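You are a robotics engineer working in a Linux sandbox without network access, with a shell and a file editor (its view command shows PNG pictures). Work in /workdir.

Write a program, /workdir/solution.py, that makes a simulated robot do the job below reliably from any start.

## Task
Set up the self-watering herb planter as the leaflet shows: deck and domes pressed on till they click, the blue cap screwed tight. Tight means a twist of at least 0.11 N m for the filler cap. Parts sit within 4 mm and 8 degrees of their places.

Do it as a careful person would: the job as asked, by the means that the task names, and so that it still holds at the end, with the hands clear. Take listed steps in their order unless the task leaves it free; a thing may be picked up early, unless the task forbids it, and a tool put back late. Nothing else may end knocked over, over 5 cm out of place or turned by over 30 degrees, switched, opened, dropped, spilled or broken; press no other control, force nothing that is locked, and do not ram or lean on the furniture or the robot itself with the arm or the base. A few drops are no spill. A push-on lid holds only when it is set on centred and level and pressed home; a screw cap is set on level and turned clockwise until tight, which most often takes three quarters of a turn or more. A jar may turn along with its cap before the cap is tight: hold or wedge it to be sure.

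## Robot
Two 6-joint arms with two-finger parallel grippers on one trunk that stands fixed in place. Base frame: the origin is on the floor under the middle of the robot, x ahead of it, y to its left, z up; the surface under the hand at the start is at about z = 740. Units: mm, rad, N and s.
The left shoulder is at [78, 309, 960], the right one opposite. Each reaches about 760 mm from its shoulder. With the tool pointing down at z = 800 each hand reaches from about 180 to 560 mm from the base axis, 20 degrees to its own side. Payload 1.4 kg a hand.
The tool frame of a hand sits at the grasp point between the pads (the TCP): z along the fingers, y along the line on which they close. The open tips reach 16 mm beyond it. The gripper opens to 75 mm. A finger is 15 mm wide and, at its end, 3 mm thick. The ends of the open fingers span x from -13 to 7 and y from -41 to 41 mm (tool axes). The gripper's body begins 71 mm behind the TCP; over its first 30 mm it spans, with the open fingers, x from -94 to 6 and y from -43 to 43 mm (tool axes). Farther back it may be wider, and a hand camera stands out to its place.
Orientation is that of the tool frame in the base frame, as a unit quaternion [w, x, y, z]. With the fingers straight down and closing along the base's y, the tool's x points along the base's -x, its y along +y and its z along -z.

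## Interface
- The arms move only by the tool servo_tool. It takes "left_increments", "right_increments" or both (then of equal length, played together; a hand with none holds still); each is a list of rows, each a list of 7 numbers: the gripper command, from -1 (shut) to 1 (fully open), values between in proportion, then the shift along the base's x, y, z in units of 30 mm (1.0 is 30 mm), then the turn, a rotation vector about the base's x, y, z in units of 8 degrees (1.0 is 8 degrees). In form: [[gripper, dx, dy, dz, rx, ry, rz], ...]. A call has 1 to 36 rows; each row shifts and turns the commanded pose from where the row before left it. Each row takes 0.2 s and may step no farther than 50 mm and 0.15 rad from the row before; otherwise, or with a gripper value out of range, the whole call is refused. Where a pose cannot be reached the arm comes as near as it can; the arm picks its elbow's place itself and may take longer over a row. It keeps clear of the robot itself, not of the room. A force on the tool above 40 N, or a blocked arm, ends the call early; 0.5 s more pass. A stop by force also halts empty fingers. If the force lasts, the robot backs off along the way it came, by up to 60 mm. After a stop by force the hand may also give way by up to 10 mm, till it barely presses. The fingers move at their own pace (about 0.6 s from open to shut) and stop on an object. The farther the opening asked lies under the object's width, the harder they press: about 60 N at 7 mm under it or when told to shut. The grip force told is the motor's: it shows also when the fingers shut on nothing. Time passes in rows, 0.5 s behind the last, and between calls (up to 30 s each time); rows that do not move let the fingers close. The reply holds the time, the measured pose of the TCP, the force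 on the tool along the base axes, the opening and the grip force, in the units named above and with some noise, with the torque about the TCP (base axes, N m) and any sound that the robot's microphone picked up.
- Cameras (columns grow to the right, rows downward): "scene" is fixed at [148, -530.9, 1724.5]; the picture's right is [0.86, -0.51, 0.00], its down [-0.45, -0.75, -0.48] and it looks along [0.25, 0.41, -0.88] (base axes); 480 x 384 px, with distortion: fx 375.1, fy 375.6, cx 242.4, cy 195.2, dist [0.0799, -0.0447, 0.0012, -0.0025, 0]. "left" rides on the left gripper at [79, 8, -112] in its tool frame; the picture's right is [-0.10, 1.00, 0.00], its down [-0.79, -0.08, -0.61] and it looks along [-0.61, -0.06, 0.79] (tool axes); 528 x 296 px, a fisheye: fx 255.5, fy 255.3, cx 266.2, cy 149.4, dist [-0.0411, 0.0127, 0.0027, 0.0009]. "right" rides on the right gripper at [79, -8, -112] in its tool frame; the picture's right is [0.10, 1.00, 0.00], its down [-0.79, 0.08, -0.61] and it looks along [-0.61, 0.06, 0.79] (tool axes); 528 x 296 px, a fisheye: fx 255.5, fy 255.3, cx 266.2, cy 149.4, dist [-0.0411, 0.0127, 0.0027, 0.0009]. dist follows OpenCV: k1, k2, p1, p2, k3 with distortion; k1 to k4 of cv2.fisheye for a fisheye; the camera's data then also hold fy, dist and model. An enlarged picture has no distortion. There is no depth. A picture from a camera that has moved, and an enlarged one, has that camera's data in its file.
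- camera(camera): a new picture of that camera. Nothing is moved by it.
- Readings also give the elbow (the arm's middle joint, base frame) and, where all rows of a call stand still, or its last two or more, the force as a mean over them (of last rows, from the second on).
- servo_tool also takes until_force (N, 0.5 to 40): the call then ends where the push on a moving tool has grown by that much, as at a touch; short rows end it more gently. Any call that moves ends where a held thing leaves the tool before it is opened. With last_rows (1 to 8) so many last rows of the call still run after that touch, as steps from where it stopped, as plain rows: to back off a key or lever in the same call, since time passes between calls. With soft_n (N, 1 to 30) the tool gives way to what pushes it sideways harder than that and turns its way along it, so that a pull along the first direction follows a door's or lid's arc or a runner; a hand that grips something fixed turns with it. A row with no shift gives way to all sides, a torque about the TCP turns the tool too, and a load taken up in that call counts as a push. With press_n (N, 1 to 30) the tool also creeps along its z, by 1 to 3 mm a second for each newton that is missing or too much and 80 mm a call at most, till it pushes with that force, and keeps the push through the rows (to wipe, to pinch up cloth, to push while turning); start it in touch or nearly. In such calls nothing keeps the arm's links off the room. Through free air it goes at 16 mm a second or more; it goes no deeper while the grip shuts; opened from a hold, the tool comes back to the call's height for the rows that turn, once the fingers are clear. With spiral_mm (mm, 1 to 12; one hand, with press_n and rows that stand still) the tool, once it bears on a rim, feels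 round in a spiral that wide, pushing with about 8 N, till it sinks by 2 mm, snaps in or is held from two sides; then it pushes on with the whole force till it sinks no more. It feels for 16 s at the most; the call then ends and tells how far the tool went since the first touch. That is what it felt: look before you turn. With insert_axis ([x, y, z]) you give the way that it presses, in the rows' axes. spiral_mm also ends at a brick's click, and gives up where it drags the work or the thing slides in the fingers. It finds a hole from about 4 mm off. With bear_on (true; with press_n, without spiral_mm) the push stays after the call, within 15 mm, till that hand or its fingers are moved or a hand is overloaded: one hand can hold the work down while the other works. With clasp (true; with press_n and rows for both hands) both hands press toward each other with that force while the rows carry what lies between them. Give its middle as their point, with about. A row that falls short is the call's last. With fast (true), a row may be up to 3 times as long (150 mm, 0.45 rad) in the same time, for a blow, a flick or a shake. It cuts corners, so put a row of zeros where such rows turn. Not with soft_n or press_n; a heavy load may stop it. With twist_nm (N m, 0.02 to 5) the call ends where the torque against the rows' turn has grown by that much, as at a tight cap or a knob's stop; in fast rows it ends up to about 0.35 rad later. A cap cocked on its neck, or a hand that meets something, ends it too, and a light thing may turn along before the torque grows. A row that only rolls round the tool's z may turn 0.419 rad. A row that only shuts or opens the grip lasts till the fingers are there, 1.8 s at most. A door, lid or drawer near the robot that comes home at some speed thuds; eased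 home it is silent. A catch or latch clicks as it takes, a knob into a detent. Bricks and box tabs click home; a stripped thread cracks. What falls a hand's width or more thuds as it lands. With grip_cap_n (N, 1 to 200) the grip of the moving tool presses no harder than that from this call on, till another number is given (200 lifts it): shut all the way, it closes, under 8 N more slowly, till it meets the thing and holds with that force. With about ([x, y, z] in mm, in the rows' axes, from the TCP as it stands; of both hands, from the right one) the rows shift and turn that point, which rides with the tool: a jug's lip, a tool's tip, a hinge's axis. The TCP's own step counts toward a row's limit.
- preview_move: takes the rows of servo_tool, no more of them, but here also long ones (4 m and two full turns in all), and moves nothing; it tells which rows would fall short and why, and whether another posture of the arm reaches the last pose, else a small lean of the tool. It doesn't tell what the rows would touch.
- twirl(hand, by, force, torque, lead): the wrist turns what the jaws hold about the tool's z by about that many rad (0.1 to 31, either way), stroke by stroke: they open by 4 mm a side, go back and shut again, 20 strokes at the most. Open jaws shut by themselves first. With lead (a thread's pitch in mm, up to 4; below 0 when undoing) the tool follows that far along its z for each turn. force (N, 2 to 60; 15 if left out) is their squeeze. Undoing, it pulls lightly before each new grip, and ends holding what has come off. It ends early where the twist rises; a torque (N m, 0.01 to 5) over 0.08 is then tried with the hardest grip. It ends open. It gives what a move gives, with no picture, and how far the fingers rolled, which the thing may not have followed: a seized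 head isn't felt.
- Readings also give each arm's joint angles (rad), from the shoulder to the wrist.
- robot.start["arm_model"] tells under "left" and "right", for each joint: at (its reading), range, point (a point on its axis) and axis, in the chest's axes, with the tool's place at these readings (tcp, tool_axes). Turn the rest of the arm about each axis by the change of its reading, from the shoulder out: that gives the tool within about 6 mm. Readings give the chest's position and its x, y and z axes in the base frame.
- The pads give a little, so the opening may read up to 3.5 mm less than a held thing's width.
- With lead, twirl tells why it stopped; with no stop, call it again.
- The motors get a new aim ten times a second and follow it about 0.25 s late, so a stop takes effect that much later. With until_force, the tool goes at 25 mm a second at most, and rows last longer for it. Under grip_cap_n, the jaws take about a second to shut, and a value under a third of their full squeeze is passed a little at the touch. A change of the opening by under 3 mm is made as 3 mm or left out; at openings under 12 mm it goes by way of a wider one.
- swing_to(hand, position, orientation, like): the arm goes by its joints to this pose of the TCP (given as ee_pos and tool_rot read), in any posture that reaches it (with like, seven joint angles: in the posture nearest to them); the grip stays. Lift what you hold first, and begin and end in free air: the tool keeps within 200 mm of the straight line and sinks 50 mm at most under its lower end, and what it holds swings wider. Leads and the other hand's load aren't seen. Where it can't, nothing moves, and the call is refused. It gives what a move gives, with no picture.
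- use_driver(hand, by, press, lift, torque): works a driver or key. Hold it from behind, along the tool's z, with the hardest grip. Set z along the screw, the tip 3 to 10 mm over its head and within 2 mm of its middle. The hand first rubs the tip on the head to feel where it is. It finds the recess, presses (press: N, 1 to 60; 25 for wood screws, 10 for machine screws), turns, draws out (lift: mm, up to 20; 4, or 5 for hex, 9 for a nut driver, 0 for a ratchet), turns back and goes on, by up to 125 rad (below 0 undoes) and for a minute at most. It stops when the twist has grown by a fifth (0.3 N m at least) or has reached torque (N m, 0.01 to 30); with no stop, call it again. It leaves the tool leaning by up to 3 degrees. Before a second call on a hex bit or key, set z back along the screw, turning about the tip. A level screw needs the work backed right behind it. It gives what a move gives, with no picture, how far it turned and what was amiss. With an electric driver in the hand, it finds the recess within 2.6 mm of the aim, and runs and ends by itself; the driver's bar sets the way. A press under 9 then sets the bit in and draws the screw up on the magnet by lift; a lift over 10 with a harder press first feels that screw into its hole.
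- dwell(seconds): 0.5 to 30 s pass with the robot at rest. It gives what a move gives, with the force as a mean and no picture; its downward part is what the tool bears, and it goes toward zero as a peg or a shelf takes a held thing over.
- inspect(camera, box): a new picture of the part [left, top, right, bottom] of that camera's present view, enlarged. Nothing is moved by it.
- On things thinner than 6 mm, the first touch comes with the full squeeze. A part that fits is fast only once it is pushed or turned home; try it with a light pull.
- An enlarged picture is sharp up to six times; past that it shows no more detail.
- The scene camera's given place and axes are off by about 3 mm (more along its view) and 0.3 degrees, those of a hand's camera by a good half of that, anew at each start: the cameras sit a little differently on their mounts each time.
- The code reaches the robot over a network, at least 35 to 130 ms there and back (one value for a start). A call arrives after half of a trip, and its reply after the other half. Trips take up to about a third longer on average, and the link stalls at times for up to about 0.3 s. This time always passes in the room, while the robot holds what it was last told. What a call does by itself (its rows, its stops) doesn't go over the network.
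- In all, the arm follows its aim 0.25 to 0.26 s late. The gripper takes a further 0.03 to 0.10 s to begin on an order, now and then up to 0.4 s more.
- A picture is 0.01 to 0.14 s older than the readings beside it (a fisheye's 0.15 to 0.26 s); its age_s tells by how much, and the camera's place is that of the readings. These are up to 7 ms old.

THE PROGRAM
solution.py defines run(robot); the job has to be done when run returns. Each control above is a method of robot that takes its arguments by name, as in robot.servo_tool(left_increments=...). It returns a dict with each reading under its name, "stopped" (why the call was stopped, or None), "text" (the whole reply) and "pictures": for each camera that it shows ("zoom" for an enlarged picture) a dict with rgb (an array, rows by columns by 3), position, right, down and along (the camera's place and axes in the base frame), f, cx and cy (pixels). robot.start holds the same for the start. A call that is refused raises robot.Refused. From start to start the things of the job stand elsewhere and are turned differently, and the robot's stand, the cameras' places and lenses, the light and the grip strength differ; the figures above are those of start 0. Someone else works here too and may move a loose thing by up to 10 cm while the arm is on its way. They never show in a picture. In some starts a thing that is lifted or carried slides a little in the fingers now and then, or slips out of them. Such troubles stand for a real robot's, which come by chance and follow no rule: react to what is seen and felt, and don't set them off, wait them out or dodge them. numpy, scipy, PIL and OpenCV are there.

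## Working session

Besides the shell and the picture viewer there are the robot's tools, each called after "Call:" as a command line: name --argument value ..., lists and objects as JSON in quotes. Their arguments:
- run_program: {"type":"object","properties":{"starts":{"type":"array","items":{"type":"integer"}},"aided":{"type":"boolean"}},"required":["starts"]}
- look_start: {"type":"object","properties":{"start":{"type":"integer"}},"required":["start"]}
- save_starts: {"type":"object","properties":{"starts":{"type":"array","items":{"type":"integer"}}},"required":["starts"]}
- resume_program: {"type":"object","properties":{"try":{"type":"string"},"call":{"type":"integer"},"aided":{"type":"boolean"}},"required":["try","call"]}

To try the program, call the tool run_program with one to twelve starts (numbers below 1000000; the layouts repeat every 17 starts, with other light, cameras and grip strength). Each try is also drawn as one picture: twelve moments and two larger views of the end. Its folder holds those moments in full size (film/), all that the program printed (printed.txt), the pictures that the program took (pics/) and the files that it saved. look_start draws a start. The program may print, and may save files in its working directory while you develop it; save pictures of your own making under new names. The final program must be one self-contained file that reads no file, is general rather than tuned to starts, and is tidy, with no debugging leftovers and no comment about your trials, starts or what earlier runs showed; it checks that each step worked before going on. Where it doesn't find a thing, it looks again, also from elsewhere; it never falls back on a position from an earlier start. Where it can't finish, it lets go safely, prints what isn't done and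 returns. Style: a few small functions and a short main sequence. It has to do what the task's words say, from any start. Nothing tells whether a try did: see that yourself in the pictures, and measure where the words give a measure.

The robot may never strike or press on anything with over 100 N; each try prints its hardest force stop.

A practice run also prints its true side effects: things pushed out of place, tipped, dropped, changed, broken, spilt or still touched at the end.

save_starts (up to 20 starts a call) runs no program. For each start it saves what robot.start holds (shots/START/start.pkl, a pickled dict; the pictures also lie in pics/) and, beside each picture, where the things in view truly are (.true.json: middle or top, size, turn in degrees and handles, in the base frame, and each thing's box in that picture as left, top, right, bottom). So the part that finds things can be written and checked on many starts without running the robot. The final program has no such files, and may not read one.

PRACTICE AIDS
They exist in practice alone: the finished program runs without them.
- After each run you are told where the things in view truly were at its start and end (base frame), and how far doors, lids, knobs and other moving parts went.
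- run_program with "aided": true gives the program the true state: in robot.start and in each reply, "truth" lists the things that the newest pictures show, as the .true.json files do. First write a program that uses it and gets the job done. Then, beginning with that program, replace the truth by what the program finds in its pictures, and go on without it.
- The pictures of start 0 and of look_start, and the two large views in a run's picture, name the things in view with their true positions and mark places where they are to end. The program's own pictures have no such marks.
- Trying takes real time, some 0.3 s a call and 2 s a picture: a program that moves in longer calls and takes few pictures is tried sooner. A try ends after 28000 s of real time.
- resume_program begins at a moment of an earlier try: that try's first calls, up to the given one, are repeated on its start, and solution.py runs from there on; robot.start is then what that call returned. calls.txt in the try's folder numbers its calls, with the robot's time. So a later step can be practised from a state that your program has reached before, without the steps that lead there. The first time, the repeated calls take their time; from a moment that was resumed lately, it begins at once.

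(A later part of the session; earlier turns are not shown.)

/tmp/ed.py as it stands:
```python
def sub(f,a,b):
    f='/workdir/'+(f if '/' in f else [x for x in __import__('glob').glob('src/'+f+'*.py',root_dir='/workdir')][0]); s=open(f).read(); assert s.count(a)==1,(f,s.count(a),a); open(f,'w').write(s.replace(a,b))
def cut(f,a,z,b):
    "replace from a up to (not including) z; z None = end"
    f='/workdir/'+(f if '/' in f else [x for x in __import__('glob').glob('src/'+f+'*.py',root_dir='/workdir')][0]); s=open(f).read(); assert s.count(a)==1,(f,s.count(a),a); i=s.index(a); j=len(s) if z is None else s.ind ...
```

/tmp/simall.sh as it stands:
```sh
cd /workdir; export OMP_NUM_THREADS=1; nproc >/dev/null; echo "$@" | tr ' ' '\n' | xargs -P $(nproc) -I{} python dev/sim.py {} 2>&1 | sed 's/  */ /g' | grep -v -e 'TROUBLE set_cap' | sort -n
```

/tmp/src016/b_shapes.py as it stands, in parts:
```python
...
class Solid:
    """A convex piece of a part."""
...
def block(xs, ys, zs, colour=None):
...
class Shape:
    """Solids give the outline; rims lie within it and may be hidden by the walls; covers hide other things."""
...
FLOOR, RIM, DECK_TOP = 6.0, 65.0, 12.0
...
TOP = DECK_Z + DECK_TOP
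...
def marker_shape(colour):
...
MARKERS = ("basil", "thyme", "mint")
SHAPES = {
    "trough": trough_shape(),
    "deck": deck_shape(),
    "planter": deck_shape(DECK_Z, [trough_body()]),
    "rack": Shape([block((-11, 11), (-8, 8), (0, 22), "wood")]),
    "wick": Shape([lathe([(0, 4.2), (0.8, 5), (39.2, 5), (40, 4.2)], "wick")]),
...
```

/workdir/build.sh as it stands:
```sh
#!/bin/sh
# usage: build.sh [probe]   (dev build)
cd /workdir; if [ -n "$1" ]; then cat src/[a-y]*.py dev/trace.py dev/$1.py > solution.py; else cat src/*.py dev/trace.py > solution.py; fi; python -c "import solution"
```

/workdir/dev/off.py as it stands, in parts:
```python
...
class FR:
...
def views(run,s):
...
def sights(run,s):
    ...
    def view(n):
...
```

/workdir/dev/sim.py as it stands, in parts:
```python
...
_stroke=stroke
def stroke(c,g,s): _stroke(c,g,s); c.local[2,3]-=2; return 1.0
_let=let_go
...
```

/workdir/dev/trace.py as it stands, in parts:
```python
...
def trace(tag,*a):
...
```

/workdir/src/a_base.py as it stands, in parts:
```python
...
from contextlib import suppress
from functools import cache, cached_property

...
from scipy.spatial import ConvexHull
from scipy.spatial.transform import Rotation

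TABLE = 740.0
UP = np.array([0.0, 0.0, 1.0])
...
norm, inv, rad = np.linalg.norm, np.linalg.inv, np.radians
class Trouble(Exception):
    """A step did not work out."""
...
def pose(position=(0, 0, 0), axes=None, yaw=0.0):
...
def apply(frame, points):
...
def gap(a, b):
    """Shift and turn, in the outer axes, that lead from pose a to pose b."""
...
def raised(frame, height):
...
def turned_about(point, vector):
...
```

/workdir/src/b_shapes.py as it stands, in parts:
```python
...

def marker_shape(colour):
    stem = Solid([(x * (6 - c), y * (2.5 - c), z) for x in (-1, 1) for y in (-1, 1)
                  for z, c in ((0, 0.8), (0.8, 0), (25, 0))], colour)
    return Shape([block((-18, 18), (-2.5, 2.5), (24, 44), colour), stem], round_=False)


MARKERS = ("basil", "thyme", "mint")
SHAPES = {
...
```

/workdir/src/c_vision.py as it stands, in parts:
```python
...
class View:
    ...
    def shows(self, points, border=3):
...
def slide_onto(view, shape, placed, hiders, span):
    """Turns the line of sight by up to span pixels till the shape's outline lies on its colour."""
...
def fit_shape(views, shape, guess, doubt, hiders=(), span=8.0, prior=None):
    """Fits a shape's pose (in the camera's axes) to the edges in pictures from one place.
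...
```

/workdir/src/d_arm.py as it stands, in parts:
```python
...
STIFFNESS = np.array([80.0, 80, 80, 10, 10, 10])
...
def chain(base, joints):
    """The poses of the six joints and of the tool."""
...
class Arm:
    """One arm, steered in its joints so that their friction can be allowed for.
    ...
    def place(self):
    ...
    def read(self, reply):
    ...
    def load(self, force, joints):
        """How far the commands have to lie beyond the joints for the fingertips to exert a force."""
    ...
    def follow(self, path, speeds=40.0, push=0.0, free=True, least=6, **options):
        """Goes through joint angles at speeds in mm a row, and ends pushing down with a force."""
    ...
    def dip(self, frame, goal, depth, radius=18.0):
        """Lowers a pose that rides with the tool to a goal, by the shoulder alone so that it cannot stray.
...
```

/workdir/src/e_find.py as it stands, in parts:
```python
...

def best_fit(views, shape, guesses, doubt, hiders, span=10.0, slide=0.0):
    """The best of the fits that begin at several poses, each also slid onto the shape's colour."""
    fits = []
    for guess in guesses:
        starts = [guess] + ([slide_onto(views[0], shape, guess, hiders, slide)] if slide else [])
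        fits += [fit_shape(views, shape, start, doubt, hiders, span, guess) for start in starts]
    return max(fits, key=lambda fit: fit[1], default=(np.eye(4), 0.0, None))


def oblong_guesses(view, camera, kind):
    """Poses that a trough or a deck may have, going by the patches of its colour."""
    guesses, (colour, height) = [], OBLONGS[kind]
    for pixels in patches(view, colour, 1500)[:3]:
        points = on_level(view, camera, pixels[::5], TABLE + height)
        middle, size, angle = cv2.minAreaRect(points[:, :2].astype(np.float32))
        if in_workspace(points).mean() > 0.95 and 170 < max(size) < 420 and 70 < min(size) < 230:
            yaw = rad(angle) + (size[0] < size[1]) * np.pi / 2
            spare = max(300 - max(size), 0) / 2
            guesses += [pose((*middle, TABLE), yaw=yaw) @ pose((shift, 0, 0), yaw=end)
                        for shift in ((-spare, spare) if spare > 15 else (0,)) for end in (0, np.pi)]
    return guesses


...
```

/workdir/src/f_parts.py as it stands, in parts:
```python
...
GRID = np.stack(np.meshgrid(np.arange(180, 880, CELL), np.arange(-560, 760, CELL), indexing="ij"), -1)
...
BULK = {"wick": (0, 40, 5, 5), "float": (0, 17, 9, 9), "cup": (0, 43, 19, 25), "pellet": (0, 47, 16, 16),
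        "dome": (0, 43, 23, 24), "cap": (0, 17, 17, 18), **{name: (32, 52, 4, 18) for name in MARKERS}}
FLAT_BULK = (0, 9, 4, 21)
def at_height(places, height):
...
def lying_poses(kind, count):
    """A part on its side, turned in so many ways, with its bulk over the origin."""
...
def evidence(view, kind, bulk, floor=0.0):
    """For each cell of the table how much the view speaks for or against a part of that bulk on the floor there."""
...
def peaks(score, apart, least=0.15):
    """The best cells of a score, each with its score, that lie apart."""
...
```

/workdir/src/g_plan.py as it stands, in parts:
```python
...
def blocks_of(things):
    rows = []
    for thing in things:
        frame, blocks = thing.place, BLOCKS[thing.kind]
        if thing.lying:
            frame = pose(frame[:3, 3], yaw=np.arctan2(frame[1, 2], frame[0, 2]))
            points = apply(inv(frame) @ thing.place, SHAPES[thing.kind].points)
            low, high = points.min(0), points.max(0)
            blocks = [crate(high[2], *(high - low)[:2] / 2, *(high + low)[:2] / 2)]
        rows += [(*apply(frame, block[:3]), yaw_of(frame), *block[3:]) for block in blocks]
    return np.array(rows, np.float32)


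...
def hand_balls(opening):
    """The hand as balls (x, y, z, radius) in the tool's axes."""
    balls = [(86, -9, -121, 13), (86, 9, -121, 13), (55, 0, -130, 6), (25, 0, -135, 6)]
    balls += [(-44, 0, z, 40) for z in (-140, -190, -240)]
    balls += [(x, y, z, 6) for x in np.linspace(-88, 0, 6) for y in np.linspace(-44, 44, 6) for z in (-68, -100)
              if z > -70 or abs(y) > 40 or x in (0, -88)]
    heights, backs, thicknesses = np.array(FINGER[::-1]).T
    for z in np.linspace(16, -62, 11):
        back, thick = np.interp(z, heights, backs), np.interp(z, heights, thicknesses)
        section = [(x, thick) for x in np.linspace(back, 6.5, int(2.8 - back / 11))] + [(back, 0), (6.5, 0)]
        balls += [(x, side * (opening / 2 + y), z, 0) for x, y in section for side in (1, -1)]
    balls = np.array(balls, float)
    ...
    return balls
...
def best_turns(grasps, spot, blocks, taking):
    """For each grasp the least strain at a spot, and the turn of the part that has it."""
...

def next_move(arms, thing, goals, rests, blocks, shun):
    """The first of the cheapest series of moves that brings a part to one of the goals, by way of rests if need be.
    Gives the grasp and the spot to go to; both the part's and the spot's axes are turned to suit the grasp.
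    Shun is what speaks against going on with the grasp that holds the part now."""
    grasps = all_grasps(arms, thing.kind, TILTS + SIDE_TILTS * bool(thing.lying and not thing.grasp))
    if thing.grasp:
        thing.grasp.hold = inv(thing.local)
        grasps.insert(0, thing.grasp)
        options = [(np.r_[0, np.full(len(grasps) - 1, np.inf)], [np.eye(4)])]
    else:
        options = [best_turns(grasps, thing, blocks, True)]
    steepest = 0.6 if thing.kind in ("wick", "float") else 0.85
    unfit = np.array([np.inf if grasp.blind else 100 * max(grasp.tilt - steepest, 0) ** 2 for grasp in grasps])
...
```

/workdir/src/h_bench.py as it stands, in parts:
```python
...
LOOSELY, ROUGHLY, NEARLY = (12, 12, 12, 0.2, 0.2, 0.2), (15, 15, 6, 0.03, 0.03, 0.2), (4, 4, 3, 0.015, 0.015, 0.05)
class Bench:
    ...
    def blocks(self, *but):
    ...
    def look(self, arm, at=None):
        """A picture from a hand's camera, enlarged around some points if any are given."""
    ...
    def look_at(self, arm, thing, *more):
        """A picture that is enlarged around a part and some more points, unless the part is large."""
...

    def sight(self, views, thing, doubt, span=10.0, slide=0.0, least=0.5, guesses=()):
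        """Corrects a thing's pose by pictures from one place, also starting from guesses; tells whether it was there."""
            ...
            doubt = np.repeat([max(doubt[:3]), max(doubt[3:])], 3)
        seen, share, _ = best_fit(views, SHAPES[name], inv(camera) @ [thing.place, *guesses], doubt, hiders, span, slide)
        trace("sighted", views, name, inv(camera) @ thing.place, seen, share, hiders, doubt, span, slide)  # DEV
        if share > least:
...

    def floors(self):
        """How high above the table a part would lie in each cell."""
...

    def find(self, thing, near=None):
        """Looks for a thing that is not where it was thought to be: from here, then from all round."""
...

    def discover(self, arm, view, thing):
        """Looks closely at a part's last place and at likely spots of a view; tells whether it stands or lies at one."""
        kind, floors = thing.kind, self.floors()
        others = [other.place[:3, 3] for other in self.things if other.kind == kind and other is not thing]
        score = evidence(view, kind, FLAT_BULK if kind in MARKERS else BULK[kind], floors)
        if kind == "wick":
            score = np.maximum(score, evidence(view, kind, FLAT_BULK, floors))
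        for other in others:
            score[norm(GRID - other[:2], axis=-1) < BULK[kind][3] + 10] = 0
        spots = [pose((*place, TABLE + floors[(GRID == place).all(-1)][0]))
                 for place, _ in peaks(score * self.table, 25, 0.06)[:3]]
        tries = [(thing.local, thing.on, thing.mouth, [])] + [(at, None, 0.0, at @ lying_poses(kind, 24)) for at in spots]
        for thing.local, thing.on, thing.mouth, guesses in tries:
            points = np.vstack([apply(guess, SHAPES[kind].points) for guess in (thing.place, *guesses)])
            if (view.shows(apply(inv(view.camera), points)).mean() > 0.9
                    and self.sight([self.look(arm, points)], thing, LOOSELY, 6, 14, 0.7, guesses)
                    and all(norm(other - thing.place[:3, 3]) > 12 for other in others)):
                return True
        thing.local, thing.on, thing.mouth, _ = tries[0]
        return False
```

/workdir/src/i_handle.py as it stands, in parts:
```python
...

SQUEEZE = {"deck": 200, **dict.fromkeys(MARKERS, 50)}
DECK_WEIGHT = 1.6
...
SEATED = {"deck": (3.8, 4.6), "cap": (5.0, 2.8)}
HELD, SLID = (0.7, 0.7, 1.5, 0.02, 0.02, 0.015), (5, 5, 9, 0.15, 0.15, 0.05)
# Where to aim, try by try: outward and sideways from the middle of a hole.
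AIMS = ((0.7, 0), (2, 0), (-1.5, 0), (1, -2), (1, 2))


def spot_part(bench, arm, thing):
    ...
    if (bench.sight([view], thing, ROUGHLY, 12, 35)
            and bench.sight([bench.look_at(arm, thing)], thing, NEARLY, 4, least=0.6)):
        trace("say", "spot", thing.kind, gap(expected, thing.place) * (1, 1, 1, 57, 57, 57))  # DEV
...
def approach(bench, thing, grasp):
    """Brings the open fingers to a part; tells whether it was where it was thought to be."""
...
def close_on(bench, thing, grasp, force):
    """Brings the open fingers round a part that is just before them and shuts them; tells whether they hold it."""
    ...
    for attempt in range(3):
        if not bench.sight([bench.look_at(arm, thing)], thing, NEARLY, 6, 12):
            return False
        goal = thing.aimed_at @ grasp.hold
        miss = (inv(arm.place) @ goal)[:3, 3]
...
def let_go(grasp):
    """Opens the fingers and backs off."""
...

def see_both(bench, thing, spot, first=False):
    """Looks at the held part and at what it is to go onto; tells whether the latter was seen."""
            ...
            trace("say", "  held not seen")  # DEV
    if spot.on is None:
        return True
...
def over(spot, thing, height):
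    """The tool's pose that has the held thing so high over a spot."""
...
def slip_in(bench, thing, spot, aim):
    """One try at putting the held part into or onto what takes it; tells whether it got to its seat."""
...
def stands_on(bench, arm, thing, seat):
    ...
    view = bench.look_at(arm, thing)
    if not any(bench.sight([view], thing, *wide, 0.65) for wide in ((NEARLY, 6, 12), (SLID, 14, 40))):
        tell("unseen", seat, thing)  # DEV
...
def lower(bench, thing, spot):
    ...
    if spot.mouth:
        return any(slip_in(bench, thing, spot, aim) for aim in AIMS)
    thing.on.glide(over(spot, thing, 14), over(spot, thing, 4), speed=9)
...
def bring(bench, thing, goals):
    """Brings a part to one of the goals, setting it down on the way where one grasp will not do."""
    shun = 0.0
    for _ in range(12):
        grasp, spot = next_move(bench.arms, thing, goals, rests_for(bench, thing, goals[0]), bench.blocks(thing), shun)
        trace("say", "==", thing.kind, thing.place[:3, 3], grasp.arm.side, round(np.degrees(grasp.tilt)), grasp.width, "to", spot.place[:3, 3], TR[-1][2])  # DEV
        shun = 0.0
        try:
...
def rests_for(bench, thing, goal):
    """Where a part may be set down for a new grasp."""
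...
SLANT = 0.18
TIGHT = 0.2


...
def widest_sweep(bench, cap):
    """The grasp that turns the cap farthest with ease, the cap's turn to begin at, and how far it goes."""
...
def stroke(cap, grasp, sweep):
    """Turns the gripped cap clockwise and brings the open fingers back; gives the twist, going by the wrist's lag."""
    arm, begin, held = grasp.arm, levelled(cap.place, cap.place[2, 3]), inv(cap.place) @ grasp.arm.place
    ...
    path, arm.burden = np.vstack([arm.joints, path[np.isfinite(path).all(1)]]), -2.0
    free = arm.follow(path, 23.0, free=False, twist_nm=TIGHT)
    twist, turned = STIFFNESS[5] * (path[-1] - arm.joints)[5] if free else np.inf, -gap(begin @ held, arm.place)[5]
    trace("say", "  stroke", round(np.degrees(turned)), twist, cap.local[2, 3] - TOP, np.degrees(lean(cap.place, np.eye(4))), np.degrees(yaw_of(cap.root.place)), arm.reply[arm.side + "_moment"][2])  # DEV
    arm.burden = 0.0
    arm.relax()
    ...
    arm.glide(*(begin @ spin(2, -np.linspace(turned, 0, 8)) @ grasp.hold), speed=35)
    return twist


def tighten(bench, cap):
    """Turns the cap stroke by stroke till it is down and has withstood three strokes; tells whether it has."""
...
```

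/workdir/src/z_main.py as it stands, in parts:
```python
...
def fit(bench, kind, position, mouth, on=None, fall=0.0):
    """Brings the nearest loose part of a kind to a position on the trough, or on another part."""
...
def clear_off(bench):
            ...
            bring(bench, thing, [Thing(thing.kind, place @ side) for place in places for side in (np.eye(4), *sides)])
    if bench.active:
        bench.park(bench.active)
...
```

```bash
cd /workdir && export OMP_NUM_THREADS=1 && cat > dev/x11.py <<'E'
exec(open('/workdir/dev/off.py').read())
import collections
def mk(c,hw=18,zb=24,th=2.5,sw=6,top=44,st=2.5): 
    stem = Solid([(x * (sw - k), y * (st - k), z) for x in (-1, 1) for y in (-1, 1) for z, k in ((0, 0.8), (0.8, 0), (zb+1, 0))], c)
    return Shape([block((-hw, hw), (-th, th), (zb, top), c), stem], round_=False)
H=[];L=[]
for s in (51,52,57,58,59,56,62):
    S=sights('017',s); seen=set(); last={}
    for i,o in enumerate(S):
        if o.kind in MARKERS and tuple(o.doubt)==HELD and o.kind not in seen: seen.add(o.kind); H.append((o.views,o.kind,o.guess,o.hiders))
        if o.kind in MARKERS and tuple(o.doubt)==NEARLY and o.kind in seen and S[i-1].kind=='planter' and o.share>.8 and s!=62: L.append((o.views,o.kind,o.guess,o.hiders))
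print(len(H),len(L))
for p in eval(sys.argv[1]):
    M={c:mk(c,**p) for c in MARKERS}; a=[];b=[]
    for v,k,g,h in H:
        f=best_fit(v,M[k],[g],(4,4,4,.01,.01,.015),h,4); f2=best_fit(v,M[k],[f[0]],SLID,h,4); sg=np.sign(inv(g)[1,3]); a.append([f[1]*100,*(gap(np.eye(4),inv(g)@f[0])[1:3]*(-sg,1)),np.degrees(gap(np.eye(4),inv(g)@f2[0])[3])*sg])
    for v,k,g,h in L:
        f=best_fit(v,M[k],[g],NEARLY,h,6); sg=np.sign(inv(g)[1,3]); e=gap(np.eye(4),inv(g)@f[0]); b.append([f[1]*100,-e[1]*sg,e[2],np.degrees(e[3])*sg])
    print(p,'held',np.mean(a,0),'left',np.mean(b,0),flush=True)
E
python dev/x11.py "[{},dict(hw=17.6),dict(zb=23),dict(zb=25),dict(th=3.5)]" & python dev/x11.py "[dict(top=45),dict(sw=5.7),dict(hw=17.6,sw=5.8),dict(th=3.5,st=3),dict(th=4,hw=17.6)]"; wait
```

```text
19 18
{} held [81.57  0.04  0.26  9.4 ] left [95.38  3.12  0.52 -0.97]
19 18
{'top': 45} held [75.8   1.33 -0.64  9.96] left [81.05  2.87 -0.62 -0.25]
{'hw': 17.6} held [79.99 -0.06  0.26  9.09] left [87.88 -0.2   2.69 -1.17]
{'sw': 5.7} held [71.68 -0.96  0.88  8.43] left [86.12  2.85  0.71 -0.95]
{'zb': 23} held [72.66 -0.26  0.39  4.55] left [79.31  2.81 -0.02 -0.06]
{'hw': 17.6, 'sw': 5.8} held [75.94 -0.54  0.65  8.27] left [83.22 -0.12  2.25 -0.4 ]
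{'zb': 25} held [85.3  -1.59  1.03  1.23] left [90.88  2.47  0.05  0.73]
{'th': 3.5, 'st': 3} held [78.34 -0.12  0.31 10.16] left [74.96  3.58 -0.88 -0.02]
{'th': 4, 'hw': 17.6} held [75.38 -1.14  0.58  9.05] left [72.15  0.58  0.53  0.04]
{'th': 3.5} held [76.06 -0.69  0.51 10.64] left [74.52  3.56 -0.84 -0.02]
```

```bash
cd /workdir && export OMP_NUM_THREADS=1 && python - <<'E'
s=open('dev/x11.py').read()
a=s.index('def mk'); b=s.index('H=[]')
s=s[:a]+'''def mk(c,hw=18,zb=24,th=2.5,sw=6,top=44,st=2.5,ch=0.01,tc=.8,z0=0,sc=0.01): 
    stem = Solid([(x * (sw - k-a), y * (st - k-b), z) for x in (-1, 1) for y in (-1, 1) for z, k in ((z0, tc), (z0+tc, 0), (zb+2, 0)) for a,b in((sc,0),(0,sc))], c)
    plate=Solid([(x*(hw-a),y*(th-b),(zb+top)/2+z*((top-zb)/2-d)) for x in(-1,1) for y in(-1,1) for z in(-1,1) for a,b,d in ch*(1-np.eye(3))],c)
    return Shape([plate, stem], round_=False)
'''+s[b:]
open('dev/x11.py','w').write(s)
E
python dev/x11.py "[dict(ch=.4),dict(ch=.7),dict(ch=1.),dict(ch=.6,tc=.1),dict(ch=.6,tc=1.5)]" & python dev/x11.py "[dict(tc=.1),dict(zb=24.5),dict(zb=24.5,hw=17.8),dict(ch=.6,sc=.5),dict(zb=24.5,tc=.1,hw=17.8)]"; wait
```

```text
19 18
{'ch': 0.4} held [82.33 -1.    0.83  7.77] left [97.98  2.22  0.59  0.4 ]
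19 18
{'tc': 0.1} held [81.56  0.84  0.04  8.18] left [95.3   3.1   0.52 -0.94]
{'zb': 24.5} held [84.99 -0.78  0.65  5.22] left [97.87  2.73  0.09  0.35]
{'ch': 0.7} held [85.52 -1.84  1.32  6.6 ] left [94.83  1.54  1.02  0.84]
{'zb': 24.5, 'hw': 17.8} held [85.77 -0.83  0.67  4.91] left [98.2   1.15  1.42 -0.34]
{'ch': 1.0} held [84.74 -2.22  1.48  5.94] left [90.75  0.9   1.24  1.56]
{'ch': 0.6, 'sc': 0.5} held [85.08 -1.47  1.12  7.05] left [95.02  1.95  0.86  0.49]
{'ch': 0.6, 'tc': 0.1} held [87.27 -0.74  0.98  5.45] left [95.21  1.82  0.93  0.52]
{'zb': 24.5, 'tc': 0.1, 'hw': 17.8} held [87.7   0.22  0.36  3.67] left [98.    1.16  1.41 -0.34]
{'ch': 0.6, 'tc': 1.5} held [81.38 -2.51  1.4   8.61] left [95.2   1.82  0.94  0.52]
```

```bash
cd /workdir && export OMP_NUM_THREADS=1 && python dev/x11.py "[dict(zb=24.7,tc=.1,hw=17.8),dict(zb=24.5,tc=.1,hw=17.8,th=2.2),dict(zb=24.5,tc=.1,hw=17.8,top=43.7),dict(zb=24.5,tc=.1,ch=.4),dict(zb=24.3,tc=.1,ch=.5,hw=17.9)]" & python dev/x11.py "[dict(zb=24.5,tc=.3,hw=17.8,z0=-.5),dict(zb=24.5,tc=.1,hw=17.8,z0=-.5),dict(zb=24.4,tc=.1,hw=17.7,top=43.7,sw=5.9),dict(zb=24.4,tc=.1,hw=17.7,top=43.6,z0=-.3),dict(zb=24.3,tc=.1,hw=17.7,top=43.5,th=2.3)]"; wait
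```

```text
19 18
{'zb': 24.7, 'tc': 0.1, 'hw': 17.8} held [89.95 -0.28  0.62  2.04] left [97.7   0.94  1.25  0.22]
19 18
{'zb': 24.5, 'tc': 0.3, 'hw': 17.8, 'z0': -0.5} held [87.62  0.56  0.3   2.23] left [98.21  1.15  1.42 -0.34]
{'zb': 24.5, 'tc': 0.1, 'hw': 17.8, 'th': 2.2} held [89.84 -0.68  0.89  2.32] left [95.77  0.42  1.6   0.58]
{'zb': 24.5, 'tc': 0.1, 'hw': 17.8, 'z0': -0.5} held [88.77  0.92  0.18  1.8 ] left [98.1   1.15  1.43 -0.34]
{'zb': 24.5, 'tc': 0.1, 'hw': 17.8, 'top': 43.7} held [89.59 -1.21  1.19  2.36] left [96.37  0.8   1.52  0.44]
{'zb': 24.4, 'tc': 0.1, 'hw': 17.7, 'top': 43.7, 'sw': 5.9} held [87.27 -0.71  0.98  3.21] left [98.11  0.55  2.02 -0.23]
{'zb': 24.5, 'tc': 0.1, 'ch': 0.4} held [89.46 -0.77  0.96  1.82] left [92.68  1.95  0.53  0.9 ]
{'zb': 24.4, 'tc': 0.1, 'hw': 17.7, 'top': 43.6, 'z0': -0.3} held [88.36 -0.47  0.97  1.91] left [96.8   0.04  2.25  0.16]
{'zb': 24.3, 'tc': 0.1, 'ch': 0.5, 'hw': 17.9} held [88.9  -0.87  1.02  3.25] left [94.42  1.02  1.32  0.65]
{'zb': 24.3, 'tc': 0.1, 'hw': 17.7, 'top': 43.5, 'th': 2.3} held [86.33 -1.91  1.58  2.1 ] left [92.   -0.23  2.63  0.24]
```

```bash
cd /workdir && export OMP_NUM_THREADS=1 && grep -E '~(1[2-9]|2[0-9]) ' runs/017_start58/log.txt | cut -c1-80 | paste - - ; python dev/sh3.py 017 6 300 58:12 58:14 58:17 58:18 58:20 58:21 58:22 58:24 58:25 60:69 59:102 53:67
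```

```text
      ~12 wick 0.63 [-0.1 -0.  -0.3 -0.9 -0.1  0. ]	      ~12 wick 0.91 [  2.4   0.2   1.9  -0.2 -12.6   0.1]
      ~13 trough 0.92 [ 1.8  0.7  1.6 -0.1  0.1 -0.7]	      ~13 trough 0.90 [ 0.6 -1.   0.5 -0.5 -0.1  0. ]
      ~14 wick 0.97 [-0.2  0.2 -0.1  0.3 -0.   0. ]	      ~15 deck 0.99 [ 0.5 -1.1  0.6  0.3 -0.1 -0.1]
      ~15 deck 0.99 [-0.4  0.3 -0.6 -0.   0.2  0.2]	      ~16 deck 0.98 [-0.7  0.8  0.2 -0.   0.1 -0.2]
      ~17 wick 0.60 [ 3.2  0.5 -0.4  0.7  0.1 -0. ]	      ~17 wick 0.62 [ 5.7  0.5 -7.3  0.8  8.2 -0. ]
      ~18 wick 0.82 [ 18.7   0.9 -19.8   1.3   7.4   0. ]	      ~19 deck 0.96 [-0.3 -0.9  0.3 -0.  -0.1  0.5]
      ~19 wick 0.74 [-1.9  1.8 -1.1 -0.  -0.   0. ]	      ~20 wick 0.29 [ 0.5  0.4  0.5 -0.  -0.  -0. ]
      ~21 wick 0.94 [ 14.1  -8.6  -7.8 -17.   -2.   -0.1]	      ~22 deck 0.94 [-0.6 -0.9  0.6  0.4 -0.2 -0.4]
      ~22 wick 0.83 [-1.  -0.5 -0.3 -0.  -0.   0. ]	      ~23 wick 0.29 [ 0.2  0.4  0.4 -0.   0.   0. ]
      ~24 wick 0.37 [-1.7 -0.9  0.9 -1.3 -0.6  0. ]	      ~25 wick 0.74 [-18.5  -0.8   9.1  76.8  83.2  65.4]
      ~26 wick 0.00 [0. 0. 0. 0. 0. 0.]	      ~27 wick 0.00 [0. 0. 0. 0. 0. 0.]
      ~28 wick 1.00 [  8.3   7.5  15.4  93.  -39.8 -35.9]	      ~29 wick 0.95 [-3.1  3.3  0.1  2.6 -6.   0. ]
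58:12 wick 0.63 wick 0.91
58:14 wick 0.97
58:17 wick 0.60 wick 0.62
58:18 wick 0.82
58:20 wick 0.29
58:21 wick 0.94
58:22 deck 0.94 wick 0.83
58:24 wick 0.37
58:25 wick 0.74
60:69 cup 0.60 cup 0.63
59:102 cup 0.52 cup 0.64
53:67 cup 0.18
```

View /workdir/m.png

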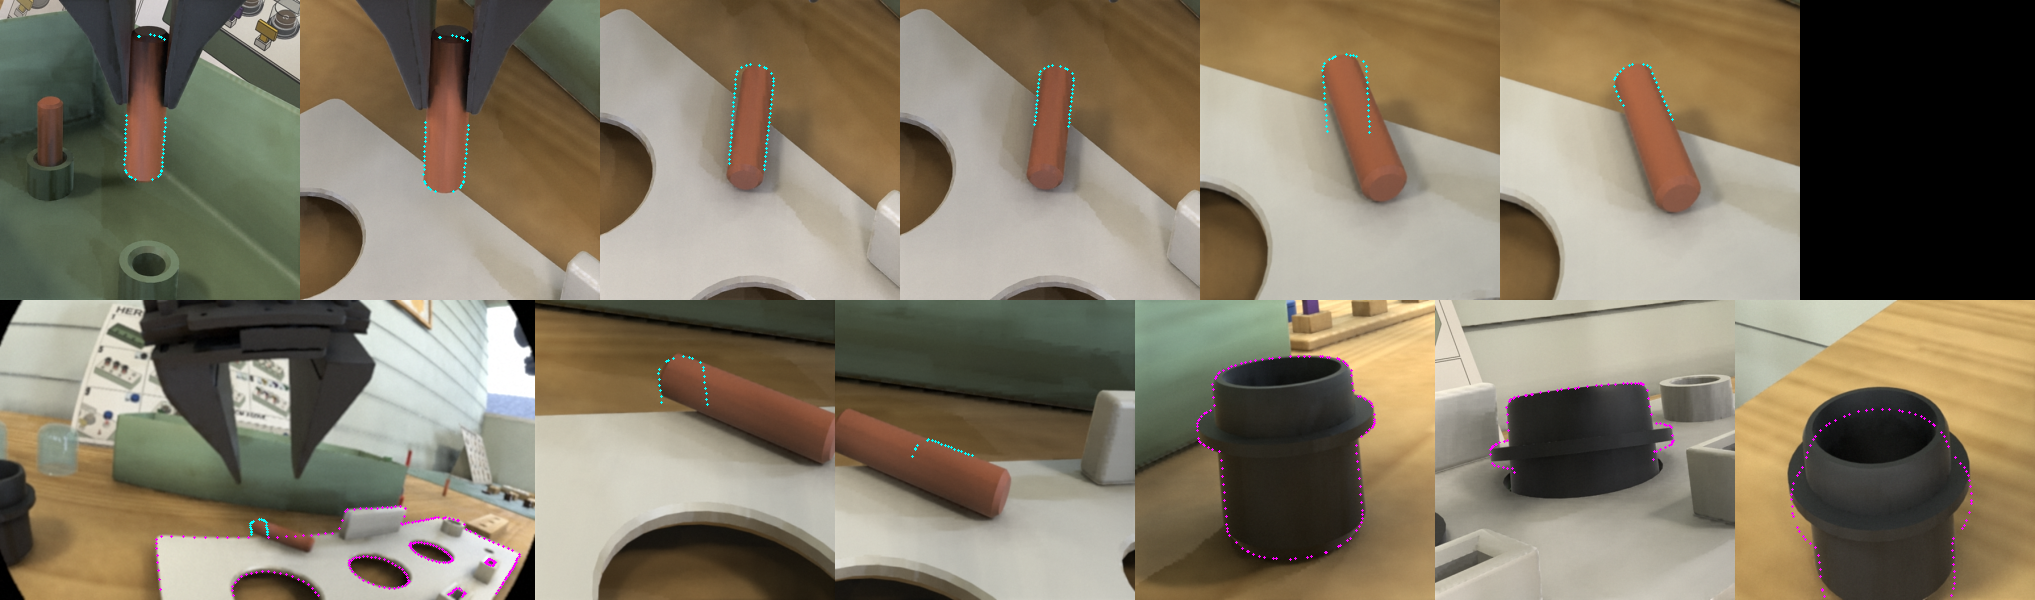

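```bash
cd /workdir && export OMP_NUM_THREADS=1 && ls runs/017_start57 runs/017_start57/film | head -40; grep -m3 'forearm' runs/017_start57/log.txt | cut -c1-300; python - <<'E'
exec(open('/workdir/dev/off.py').read())
T=pickle.load(open('runs/017_start57/trace.pkl','rb')); a=Arm(FR,'left',[]); n=0
for i,t in enumerate(T):
    if t[0]=='say' and str(t[1]).strip()=='at' and t[3][2]>20 and n<2:
        n+=1; q=[x for x in T[:i] if x[0]=='sent'][-1]; print(q[1],q[2],q[3]); print(np.array([f[:3,3] for f in chain(a.base,q[3])])); print(chain(a.base,q[3])[-1])
E
```

```text
runs/017_start57:
calls.txt
film
film.png
log.txt
pics
pics.pkl
printed.txt
snap_cap.pkl
snap_cups.pkl
snap_deck.pkl
snap_domes.pkl
snap_finding.pkl
snap_float.pkl
snap_markers.pkl
snap_pellets.pkl
snap_wicks.pkl
solution.py
trace.pkl
views.pkl

runs/017_start57/film:
00_0s.png
01_51s.png
02_139s.png
03_221s.png
04_348s.png
05_543s.png
06_831s.png
07_1028s.png
08_1267s.png
09_1567s.png
10_2028s.png
11_2406s.png
   > left the left forearm leant on something, up to 9 N
   > left the left forearm leant on something, up to 12 N
   > left the left forearm leant on something, up to 14 N
left 1100.7 [-0.32  0.94  1.47  1.06  0.32 -0.79]
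[[  60.    300.    960.  ]
 [  78.99  293.71  960.  ]
 [ 281.01  226.83 1116.31]
 [ 478.87  161.32  974.28]
 [ 456.21  168.82  904.23]
 [ 456.21  168.82  904.23]
 [ 357.28  114.85  774.3 ]]
[[ -0.78  -0.5   -0.39 357.28]
 [ -0.45   0.87  -0.21 114.85]
 [  0.44   0.02  -0.9  774.3 ]
 [  0.     0.     0.     1.  ]]
left 1104.2 [-0.32  0.95  1.44  1.09  0.32 -0.78]
[[  60.    300.    960.  ]
 [  78.96  293.62  960.  ]
 [ 283.13  224.93 1112.7 ]
 [ 482.46  157.88  973.47]
 [ 458.89  165.8   903.77]
 [ 458.89  165.8   903.77]
 [ 357.82  113.19  774.94]]
[[ -0.78  -0.49  -0.4  357.82]
 [ -0.44   0.87  -0.2  113.19]
 [  0.45   0.02  -0.89 774.94]
 [  0.     0.     0.     1.  ]]
```

```bash
cd /workdir && cp -r src /tmp/src017 && python - <<'E'
exec(open('/tmp/ed.py').read())
cut('b',"def marker_shape(colour):","MARKERS = ",'''def marker_shape(colour):
    return Shape([block((-17.8, 17.8), (-2.5, 2.5), (24.7, 44), colour), block((-6, 6), (-2.5, 2.5), (0, 26), colour)],
                 round_=False)


''')
# fits may be limited to allowed poses
cut('e',"def best_fit(","def oblong_guesses",'''def best_fit(views, shape, guesses, doubt, hiders, span=10.0, slide=0.0, allowed=lambda placed: True):
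    """The best allowed one of the fits that begin at several poses, each also slid onto the shape's colour."""
    fits = []
    for guess in guesses:
        starts = [guess] + ([slide_onto(views[0], shape, guess, hiders, slide)] if slide else [])
        fits += [fit_shape(views, shape, start, doubt, hiders, span, guess) for start in starts]
    return max((fit for fit in fits if allowed(fit[0])), key=lambda fit: fit[1], default=(np.eye(4), 0.0, None))


''')
sub('h','''least=0.5, guesses=()):''','''least=0.5, guesses=(), allowed=lambda place: True):''')
sub('h','''        seen, share, _ = best_fit(views, SHAPES[name], inv(camera) @ [thing.place, *guesses], doubt, hiders, span, slide)
''','''        seen, share, _ = best_fit(views, SHAPES[name], inv(camera) @ [thing.place, *guesses], doubt, hiders, span, slide,
                                  lambda placed: allowed(camera @ placed))
''')
cut('h',"    def floors(self):","    def find(",'''    def floor(self, places):
        """How high above the table a part would lie at places."""
        floors = np.zeros(places.shape[:-1])
        for thing, top in ((self.trough, FLOOR), (self.deck, DECK_TOP)):
            inside = (np.abs(apply(inv(thing.place), at_height(places, 0))[..., :2]) < (150, 60)).all(-1)
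            floors = np.where(inside, thing.place[2, 3] + top - TABLE, floors)
        return floors

''')
cut('h',"    def discover(self, arm, view, thing):",None,'''    def discover(self, arm, view, thing):
        """Looks closely at a part's last place and at likely spots of a view; tells whether it stands or lies at one."""
        def could_be_at(place):
            points = apply(place, SHAPES[kind].points)
            resting = abs(points[:, 2].min() - TABLE - self.floor(points.mean(0)[:2])) < 8
            steady = abs(place[2, 2]) < 0.3 or place[2, 2] > 0.99 and kind not in MARKERS
            return (all(norm(other - place[:3, 3]) > 12 for other in others)
                    and (resting and steady or norm((place - last)[:3, 3]) < 12 + thing.mouth and place[2, 2] > 0.95))

        kind, floors, last = thing.kind, self.floor(GRID), thing.place
        others = [other.place[:3, 3] for other in self.things if other.kind == kind and other is not thing]
        score = evidence(view, kind, FLAT_BULK if kind in MARKERS else BULK[kind], floors)
        if kind == "wick":
            score = np.maximum(score, evidence(view, kind, FLAT_BULK, floors))
        for other in others:
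            score[norm(GRID - other[:2], axis=-1) < BULK[kind][3] + 10] = 0
        spots = [pose(at_height(place, self.floor(place))) for place, _ in peaks(score * self.table, 25, 0.06)[:3]]
        tries = [(thing.local, thing.on, thing.mouth, [])] + [(at, None, 0.0, at @ lying_poses(kind, 24)) for at in spots]
        for thing.local, thing.on, thing.mouth, guesses in tries:
            points = np.vstack([apply(guess, SHAPES[kind].points) for guess in (thing.place, *guesses)])
            if (view.shows(apply(inv(view.camera), points)).mean() > 0.9
                    and self.sight([self.look(arm, points)], thing, LOOSELY, 6, 14, 0.7, guesses, could_be_at)):
                return True
        thing.local, thing.on, thing.mouth, _ = tries[0]
        return False
''')
sub('g',"    balls += [(-44, 0, z, 40) for z in (-140, -190, -240)]\n","    balls += [(-44, 0, z, 40) for z in (-140, -190, -240)] + [(-85, 0, -175, 45)]\n")
sub('g','def next_move(arms, thing, goals, rests, blocks, shun):','def next_move(arms, thing, goals, rests, blocks, shun, whim):')
sub('g','''    Shun is what speaks against going on with the grasp that holds the part now."""''','''    Shun is what speaks against going on with the grasp that holds the part now. Whim gives each of so many
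    grasps a cost of its own, so that one that failed is not tried over and over."""''')
sub('g','''        options = [best_turns(grasps, thing, blocks, True)]
''','''        costs, turns = best_turns(grasps, thing, blocks, True)
        options = [(costs + whim(len(grasps)), turns)]
''')
sub('i','''    shun = 0.0
    for _ in range(12):
        grasp, spot = next_move(bench.arms, thing, goals, rests_for(bench, thing, goals[0]), bench.blocks(thing), shun)
''','''    shun = 0.0
    for attempt in range(12):
        grasp, spot = next_move(bench.arms, thing, goals, rests_for(bench, thing, goals[0]), bench.blocks(thing), shun,
                                partial(bench.chance.uniform, 0, max(attempt - 1, 0)))
''')
sub('a','from functools import cache, cached_property','from functools import cache, cached_property, partial')
sub('i','SQUEEZE = {"deck": 200,','SQUEEZE = {"deck": 200, "cup": 40,')
sub('i','''HELD, SLID = (0.7, 0.7, 1.5, 0.02, 0.02, 0.015), (5, 5, 9, 0.15, 0.15, 0.05)
# Where to aim, try by try: outward and sideways from the middle of a hole.
AIMS = ((0.7, 0), (2, 0), (-1.5, 0), (1, -2), (1, 2))
''','''HELD, SLID, SWUNG = (0.7, 0.7, 1.5, 0.02, 0.02, 0.015), (2, 2, 9, 0.01, 0.01, 0.015), (5, 5, 9, 0.15, 0.15, 0.05)
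# Where to aim, try by try: outward and sideways from the middle of a hole.
AIMS = np.array([(0.7, 0), (-0.8, 0), (2.2, 0), (0.7, -2), (0.7, 2)])
# The wrist gives way outward, so parts that would wedge at the far edge are set on the near one.
SHORT_OF = {"deck": 2.2, "cup": 2.0, **dict.fromkeys(MARKERS, 1.8)}
''')
sub('i','''return any(slip_in(bench, thing, spot, aim) for aim in AIMS)''','''return any(slip_in(bench, thing, spot, aim) for aim in AIMS - (SHORT_OF.get(thing.kind, 0), 0))''')
sub('i','thing, NEARLY, 4, least=0.6)):','thing, NEARLY, 6, 12, 0.6)):')
sub('i','''        if not bench.sight([bench.look_at(arm, thing)], thing, NEARLY, 6, 12):
            return False
''','''        bench.sight([bench.look_at(arm, thing)], thing, NEARLY, 6, 12)
''')
sub('i','''    if thing.lying:
        arm.dip(''','''    if abs(miss[2]) > 6 or norm(miss[:2]) > 8:
        return False
    if thing.lying:
        arm.dip(''')
cut('i',"def see_both(","    if spot.on is None:",'''def check_hold(bench, thing, views):
    """Corrects the pose of a held part by the simplest account that suits the pictures: it is as it was, slid or swung."""
    swung = [thing.on.place @ turned_about(10 * UP, (0, angle, 0)) @ thing.local for angle in (-0.6, -0.3, 0.3, 0.6)]
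    for account in ((HELD, 4, 0, 0.7), (SLID, 10, 25, 0.7), (SWUNG, 12, 25, 0.8), (HELD, 4, 0, 0.56), (SWUNG, 12, 25, 0.62, swung)):
        if bench.sight(views, thing, *account):
            return
    trace("say", "  held not seen")  # DEV


def see_both(bench, thing, spot, first=False):
    """Looks at the held part and at what it is to go onto; tells whether the latter was seen."""
    arm = thing.on
    wide = bench.look(arm)
    close = [] if thing.kind == "deck" else [bench.look_at(arm, thing, raised(spot.place, spot.mouth)[:3, 3])]
    check_hold(bench, thing, close or [wide])
''')
sub('i',"(SLID, 14, 40))):","(SWUNG, 14, 40))):")
# cap
sub('i','''brings the open fingers back; gives the twist, going by the wrist's lag."""''','''brings the open fingers back; gives how far they went."""''')
sub('i','''    free = arm.follow(path, 23.0, free=False, twist_nm=TIGHT)
    twist, turned = STIFFNESS[5] * (path[-1] - arm.joints)[5] if free else np.inf, -gap(begin @ held, arm.place)[5]
''','''    free = arm.follow(path, 23.0, free=False, twist_nm=TIGHT)
    turned = -gap(begin @ held, arm.place)[5]
    twist = STIFFNESS[5] * (path[-1] - arm.joints)[5] if free else np.inf  # DEV
''')
sub('i','''    return twist

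''','''    return turned if free else sweep

''')
cut('i',"def tighten(bench, cap):",None,'''def stalled(angles, heights):
    """Whether the cap is down and has all but ceased to sink over the last turn of the fingers."""
    last = np.array(angles) >= angles[-1] - 2 * np.pi - 0.5
    if angles[-1] < 2 * np.pi or np.median(heights[-3:]) > 3.2:
        return False
    return -theilslopes(np.array(heights)[last], np.array(angles)[last])[0] * 2 * np.pi < 0.4 * PITCH


def tighten(bench, cap):
    """Turns the cap stroke by stroke till it stalls and the fingers slip on it; tells whether it came to that."""
    grasp, start, sweep = widest_sweep(bench, cap)
    cap.local, angles, heights = cap.local @ start, [0.0], []
    there, tight = approach(bench, cap, grasp), False
    while there and not tight and len(angles) * sweep < 11 * np.pi and close_on(bench, cap, grasp, CAP_SQUEEZE):
        heights.append(cap.local[2, 3] - TOP)
        tight = stalled(angles, heights)
        angles.append(angles[-1] + stroke(cap, grasp, sweep))
        bench.sight([bench.look(grasp.arm)], bench.trough, ROUGHLY, 8)
    let_go(grasp)
    return tight
''')
sub('i','''TIGHT = 0.2
''','''# The cap's pitch, a twist well over what makes it tight, and a squeeze at which the fingers slip at about that twist.
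PITCH, TIGHT, CAP_SQUEEZE = 3.0, 0.2, 12
''')
sub('a','import Rotation\n','import Rotation\nfrom scipy.stats import theilslopes\n')
cut('z','''        if thing.grasp:
            places =''','''    if bench.active:''','''        if thing.grasp:
            bring(bench, thing, rests_for(bench, thing, thing))
''')
E
cat > dev/x12.py <<'E'
exec(open('/workdir/dev/off.py').read())
for item in sys.argv[1:]:
    s,*ns=item.split(':'); S=sights('017',s)
    for n in map(int,ns):
        o=[o for o in S if o.n==n and o.kind not in('planter','trough')][0]; out=''
        for d,sp,sl in ((HELD,4,0),(SLID,10,25),(SWUNG,12,25)):
            f=best_fit(o.views,SHAPES[o.kind],[o.guess],d,o.hiders,sp,sl); g=gap(np.eye(4),inv(o.guess)@f[0]); out+=' | %.2f xy%.0f z%.0f %.0fdeg'%(f[1],norm(g[:2]),g[2],np.degrees(norm(g[3:5])))
        print(s,n,o.kind,out,flush=True)
E
export OMP_NUM_THREADS=1; python dev/x12.py 51:3:71:73:92:94:224 52:74:202 53:112 54:196 55:23:27:174 & python dev/x12.py 56:175 57:191 58:12:44:156 59:99:110 60:123:125:177:344 62:73:75:197; wait
```

```text
51 3 wick  | 0.61 xy1 z-1 1deg | 0.87 xy1 z2 1deg | 0.90 xy4 z1 10deg
56 175 mint  | 0.91 xy1 z0 1deg | 0.75 xy1 z-1 0deg | 0.90 xy2 z1 3deg
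51 71 cup  | 0.21 xy1 z0 1deg | 0.41 xy5 z4 0deg | 0.81 xy10 z4 17deg
57 191 mint  | 0.81 xy2 z-1 1deg | 0.90 xy4 z-1 0deg | 0.91 xy3 z-2 7deg
51 73 cup  | 0.33 xy1 z2 1deg | 0.32 xy1 z3 0deg | 0.94 xy8 z4 13deg
58 12 wick  | 0.63 xy0 z-0 1deg | 0.86 xy1 z3 1deg | 0.85 xy2 z2 12deg
51 92 cup  | 0.17 xy1 z1 1deg | 0.38 xy5 z6 0deg | 0.83 xy11 z6 19deg
58 44 wick  | 0.53 xy1 z-0 0deg | 0.85 xy1 z4 0deg | 0.83 xy1 z5 6deg
51 94 cup  | 0.33 xy1 z1 0deg | 0.34 xy2 z0 0deg | 0.92 xy8 z1 12deg
58 156 dome  | 0.51 xy0 z0 1deg | 0.78 xy1 z1 0deg | 0.63 xy2 z1 5deg
51 224 mint  | 0.91 xy1 z-0 1deg | 0.90 xy3 z-1 0deg | 0.98 xy6 z0 16deg
59 99 cup  | 0.19 xy0 z-1 1deg | 0.26 xy2 z-2 0deg | 0.57 xy13 z4 15deg
52 74 cup  | 0.21 xy1 z0 1deg | 0.42 xy3 z6 0deg | 0.86 xy11 z4 18deg
59 110 cup  | 0.49 xy1 z2 2deg | 0.53 xy2 z2 0deg | 0.76 xy5 z1 5deg
52 202 thyme  | 0.88 xy1 z-0 1deg | 0.90 xy2 z-1 0deg | 1.00 xy3 z-0 9deg
53 112 pellet  | 0.67 xy0 z0 2deg | 0.69 xy1 z0 0deg | 0.66 xy1 z-0 4deg
60 123 dome  | 0.43 xy1 z1 0deg | 0.50 xy1 z1 0deg | 0.50 xy1 z0 8deg
60 125 dome  | 0.39 xy0 z-0 1deg | 0.77 xy2 z-2 0deg | 0.78 xy2 z-2 0deg
54 196 thyme  | 0.81 xy0 z-0 0deg | 0.88 xy4 z-1 0deg | 0.98 xy3 z-1 14deg
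60 177 basil  | 0.86 xy2 z-1 2deg | 0.83 xy4 z-1 0deg | 1.00 xy3 z-1 14deg
55 23 wick  | 0.00 xy0 z-0 0deg | 0.35 xy1 z-3 0deg | 0.51 xy2 z-3 4deg
60 344 thyme  | 0.98 xy1 z0 3deg | 0.98 xy1 z1 3deg | 0.98 xy1 z0 3deg
55 27 wick  | 0.40 xy0 z-0 0deg | 0.55 xy0 z-0 0deg | 0.75 xy0 z0 3deg
55 174 thyme  | 0.85 xy2 z-1 1deg | 0.86 xy4 z-1 0deg | 0.98 xy3 z-1 15deg
62 73 cup  | 0.46 xy0 z0 1deg | 0.48 xy3 z3 0deg | 0.46 xy3 z5 10deg
62 75 cup  | 0.54 xy1 z-0 2deg | 0.62 xy4 z1 0deg | 0.89 xy15 z2 21deg
62 197 thyme  | 0.71 xy0 z0 0deg | 0.90 xy5 z-2 0deg | 0.99 xy4 z-1 17deg
```

```bash
cd /workdir && python - <<'E'
exec(open('/tmp/ed.py').read())
sub('i','angles[-1] - 2 * np.pi - 0.5','angles[-1] - 7.3')
sub('i','if angles[-1] < 2 * np.pi or','if last.all() or')
sub('dev/sim.py','c.local[2,3]-=2; return 1.0','c.local[2,3]=max(c.local[2,3]-2,TOP); return s')
E
./build.sh && sh /tmp/simall.sh 0 2 3 4 10 15 | cut -c1-420
```

```text
0 wiR35(3.3) wiL28 wiR35 wiR28 flR28 deL0 deL20 prL28 cuL28 cuL28 cuL35 peL28 peL35 peL35 doL28 prL28 doL35 prL28 doL35 prR28 baR35(3.1) baL28 thR47(3.0) miR35 caR28 1.8/80/False scR35 | t 850 calls 348 pics 227 cpu 24
2 wiR35 wiR10 wiL20 wiL35 flL28 deL0 deL20 prL20 cuL28 cuL41 cuL20 peL35 peL28 peL41 doL28 prL28 doL20 way -3.0 prL20 doL28 prL20 miR47(4.6) miL41 thL47(3.5) baR47 caR28(4.5) caL20 1.7/100/True scL20 | t 891 calls 355 pics 232 cpu 48
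3 wiR28 wiR28 wiL28 flR0 flL28 deL0(5.0) deL-15(4.0) way -8.5 deL20 prL20 cuL35 cuL35 cuL28 peL28 peL35 peL57(4.9) peL28 doL28 prR28 doL35 prR20 doL28 prL20 miR47(3.1) thR41 baR28 caR47(3.3) 1.7/100/False scL28 | t 907 calls 357 pics 226 cpu 30
4 wiR20 wiL28 wiR35 flL35 deL0(15.2) way -3.2 deL10(14.1) prL20 cuR35 cuL28 cuL20 peL35 peL47 peL-15 doL35 prR20 doL28 prL28 doL28 prL20 miR47(3.5) thR35 baR35 caR47(3.4) 1.7/100/False scL28 | t 834 calls 322 pics 209 cpu 36
10 wiR28 wiL20 wiR35 wiR28 flR20 behind pellet 1.7 32.9 peL41(3.3) deL10 deL20 prL20 cuL20 cuL28 cuL28 peL28(3.3) way -10.5 peL28 peL28 doL28 prL20 doL28 prL20 doL35 prL28 baR28 baL28 thR35 miR28 caR28 2.2/80/False scR41 | t 880 calls 360 pics 233 cpu 32
15 wiR28 wiR35 wiR20 flR10 behind pellet 0.8 1.9 deR10 prR20 cuL28 cuL35 cuL41 peR35(3.6) way -8.8 peL28 peL41 doL35 prR20 doL28 prL28 doL0 doR20 prR20 baR28 thR20 miR20 caR28 2.0/80/True scR20 | t 780 calls 317 pics 210 cpu 24
```

```bash
cd /workdir && python - <<'E'
exec(open('/tmp/ed.py').read())
sub('i','''    for attempt in range(12):
''','''    for attempt in range(12):
        if bench.robot.t > 1900 and not thing.grasp: raise Trouble("late")  # DEV
''')
E
./build.sh; rm -f runs/01[0-5]*/pics.pkl
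```

```text
(no output)
```

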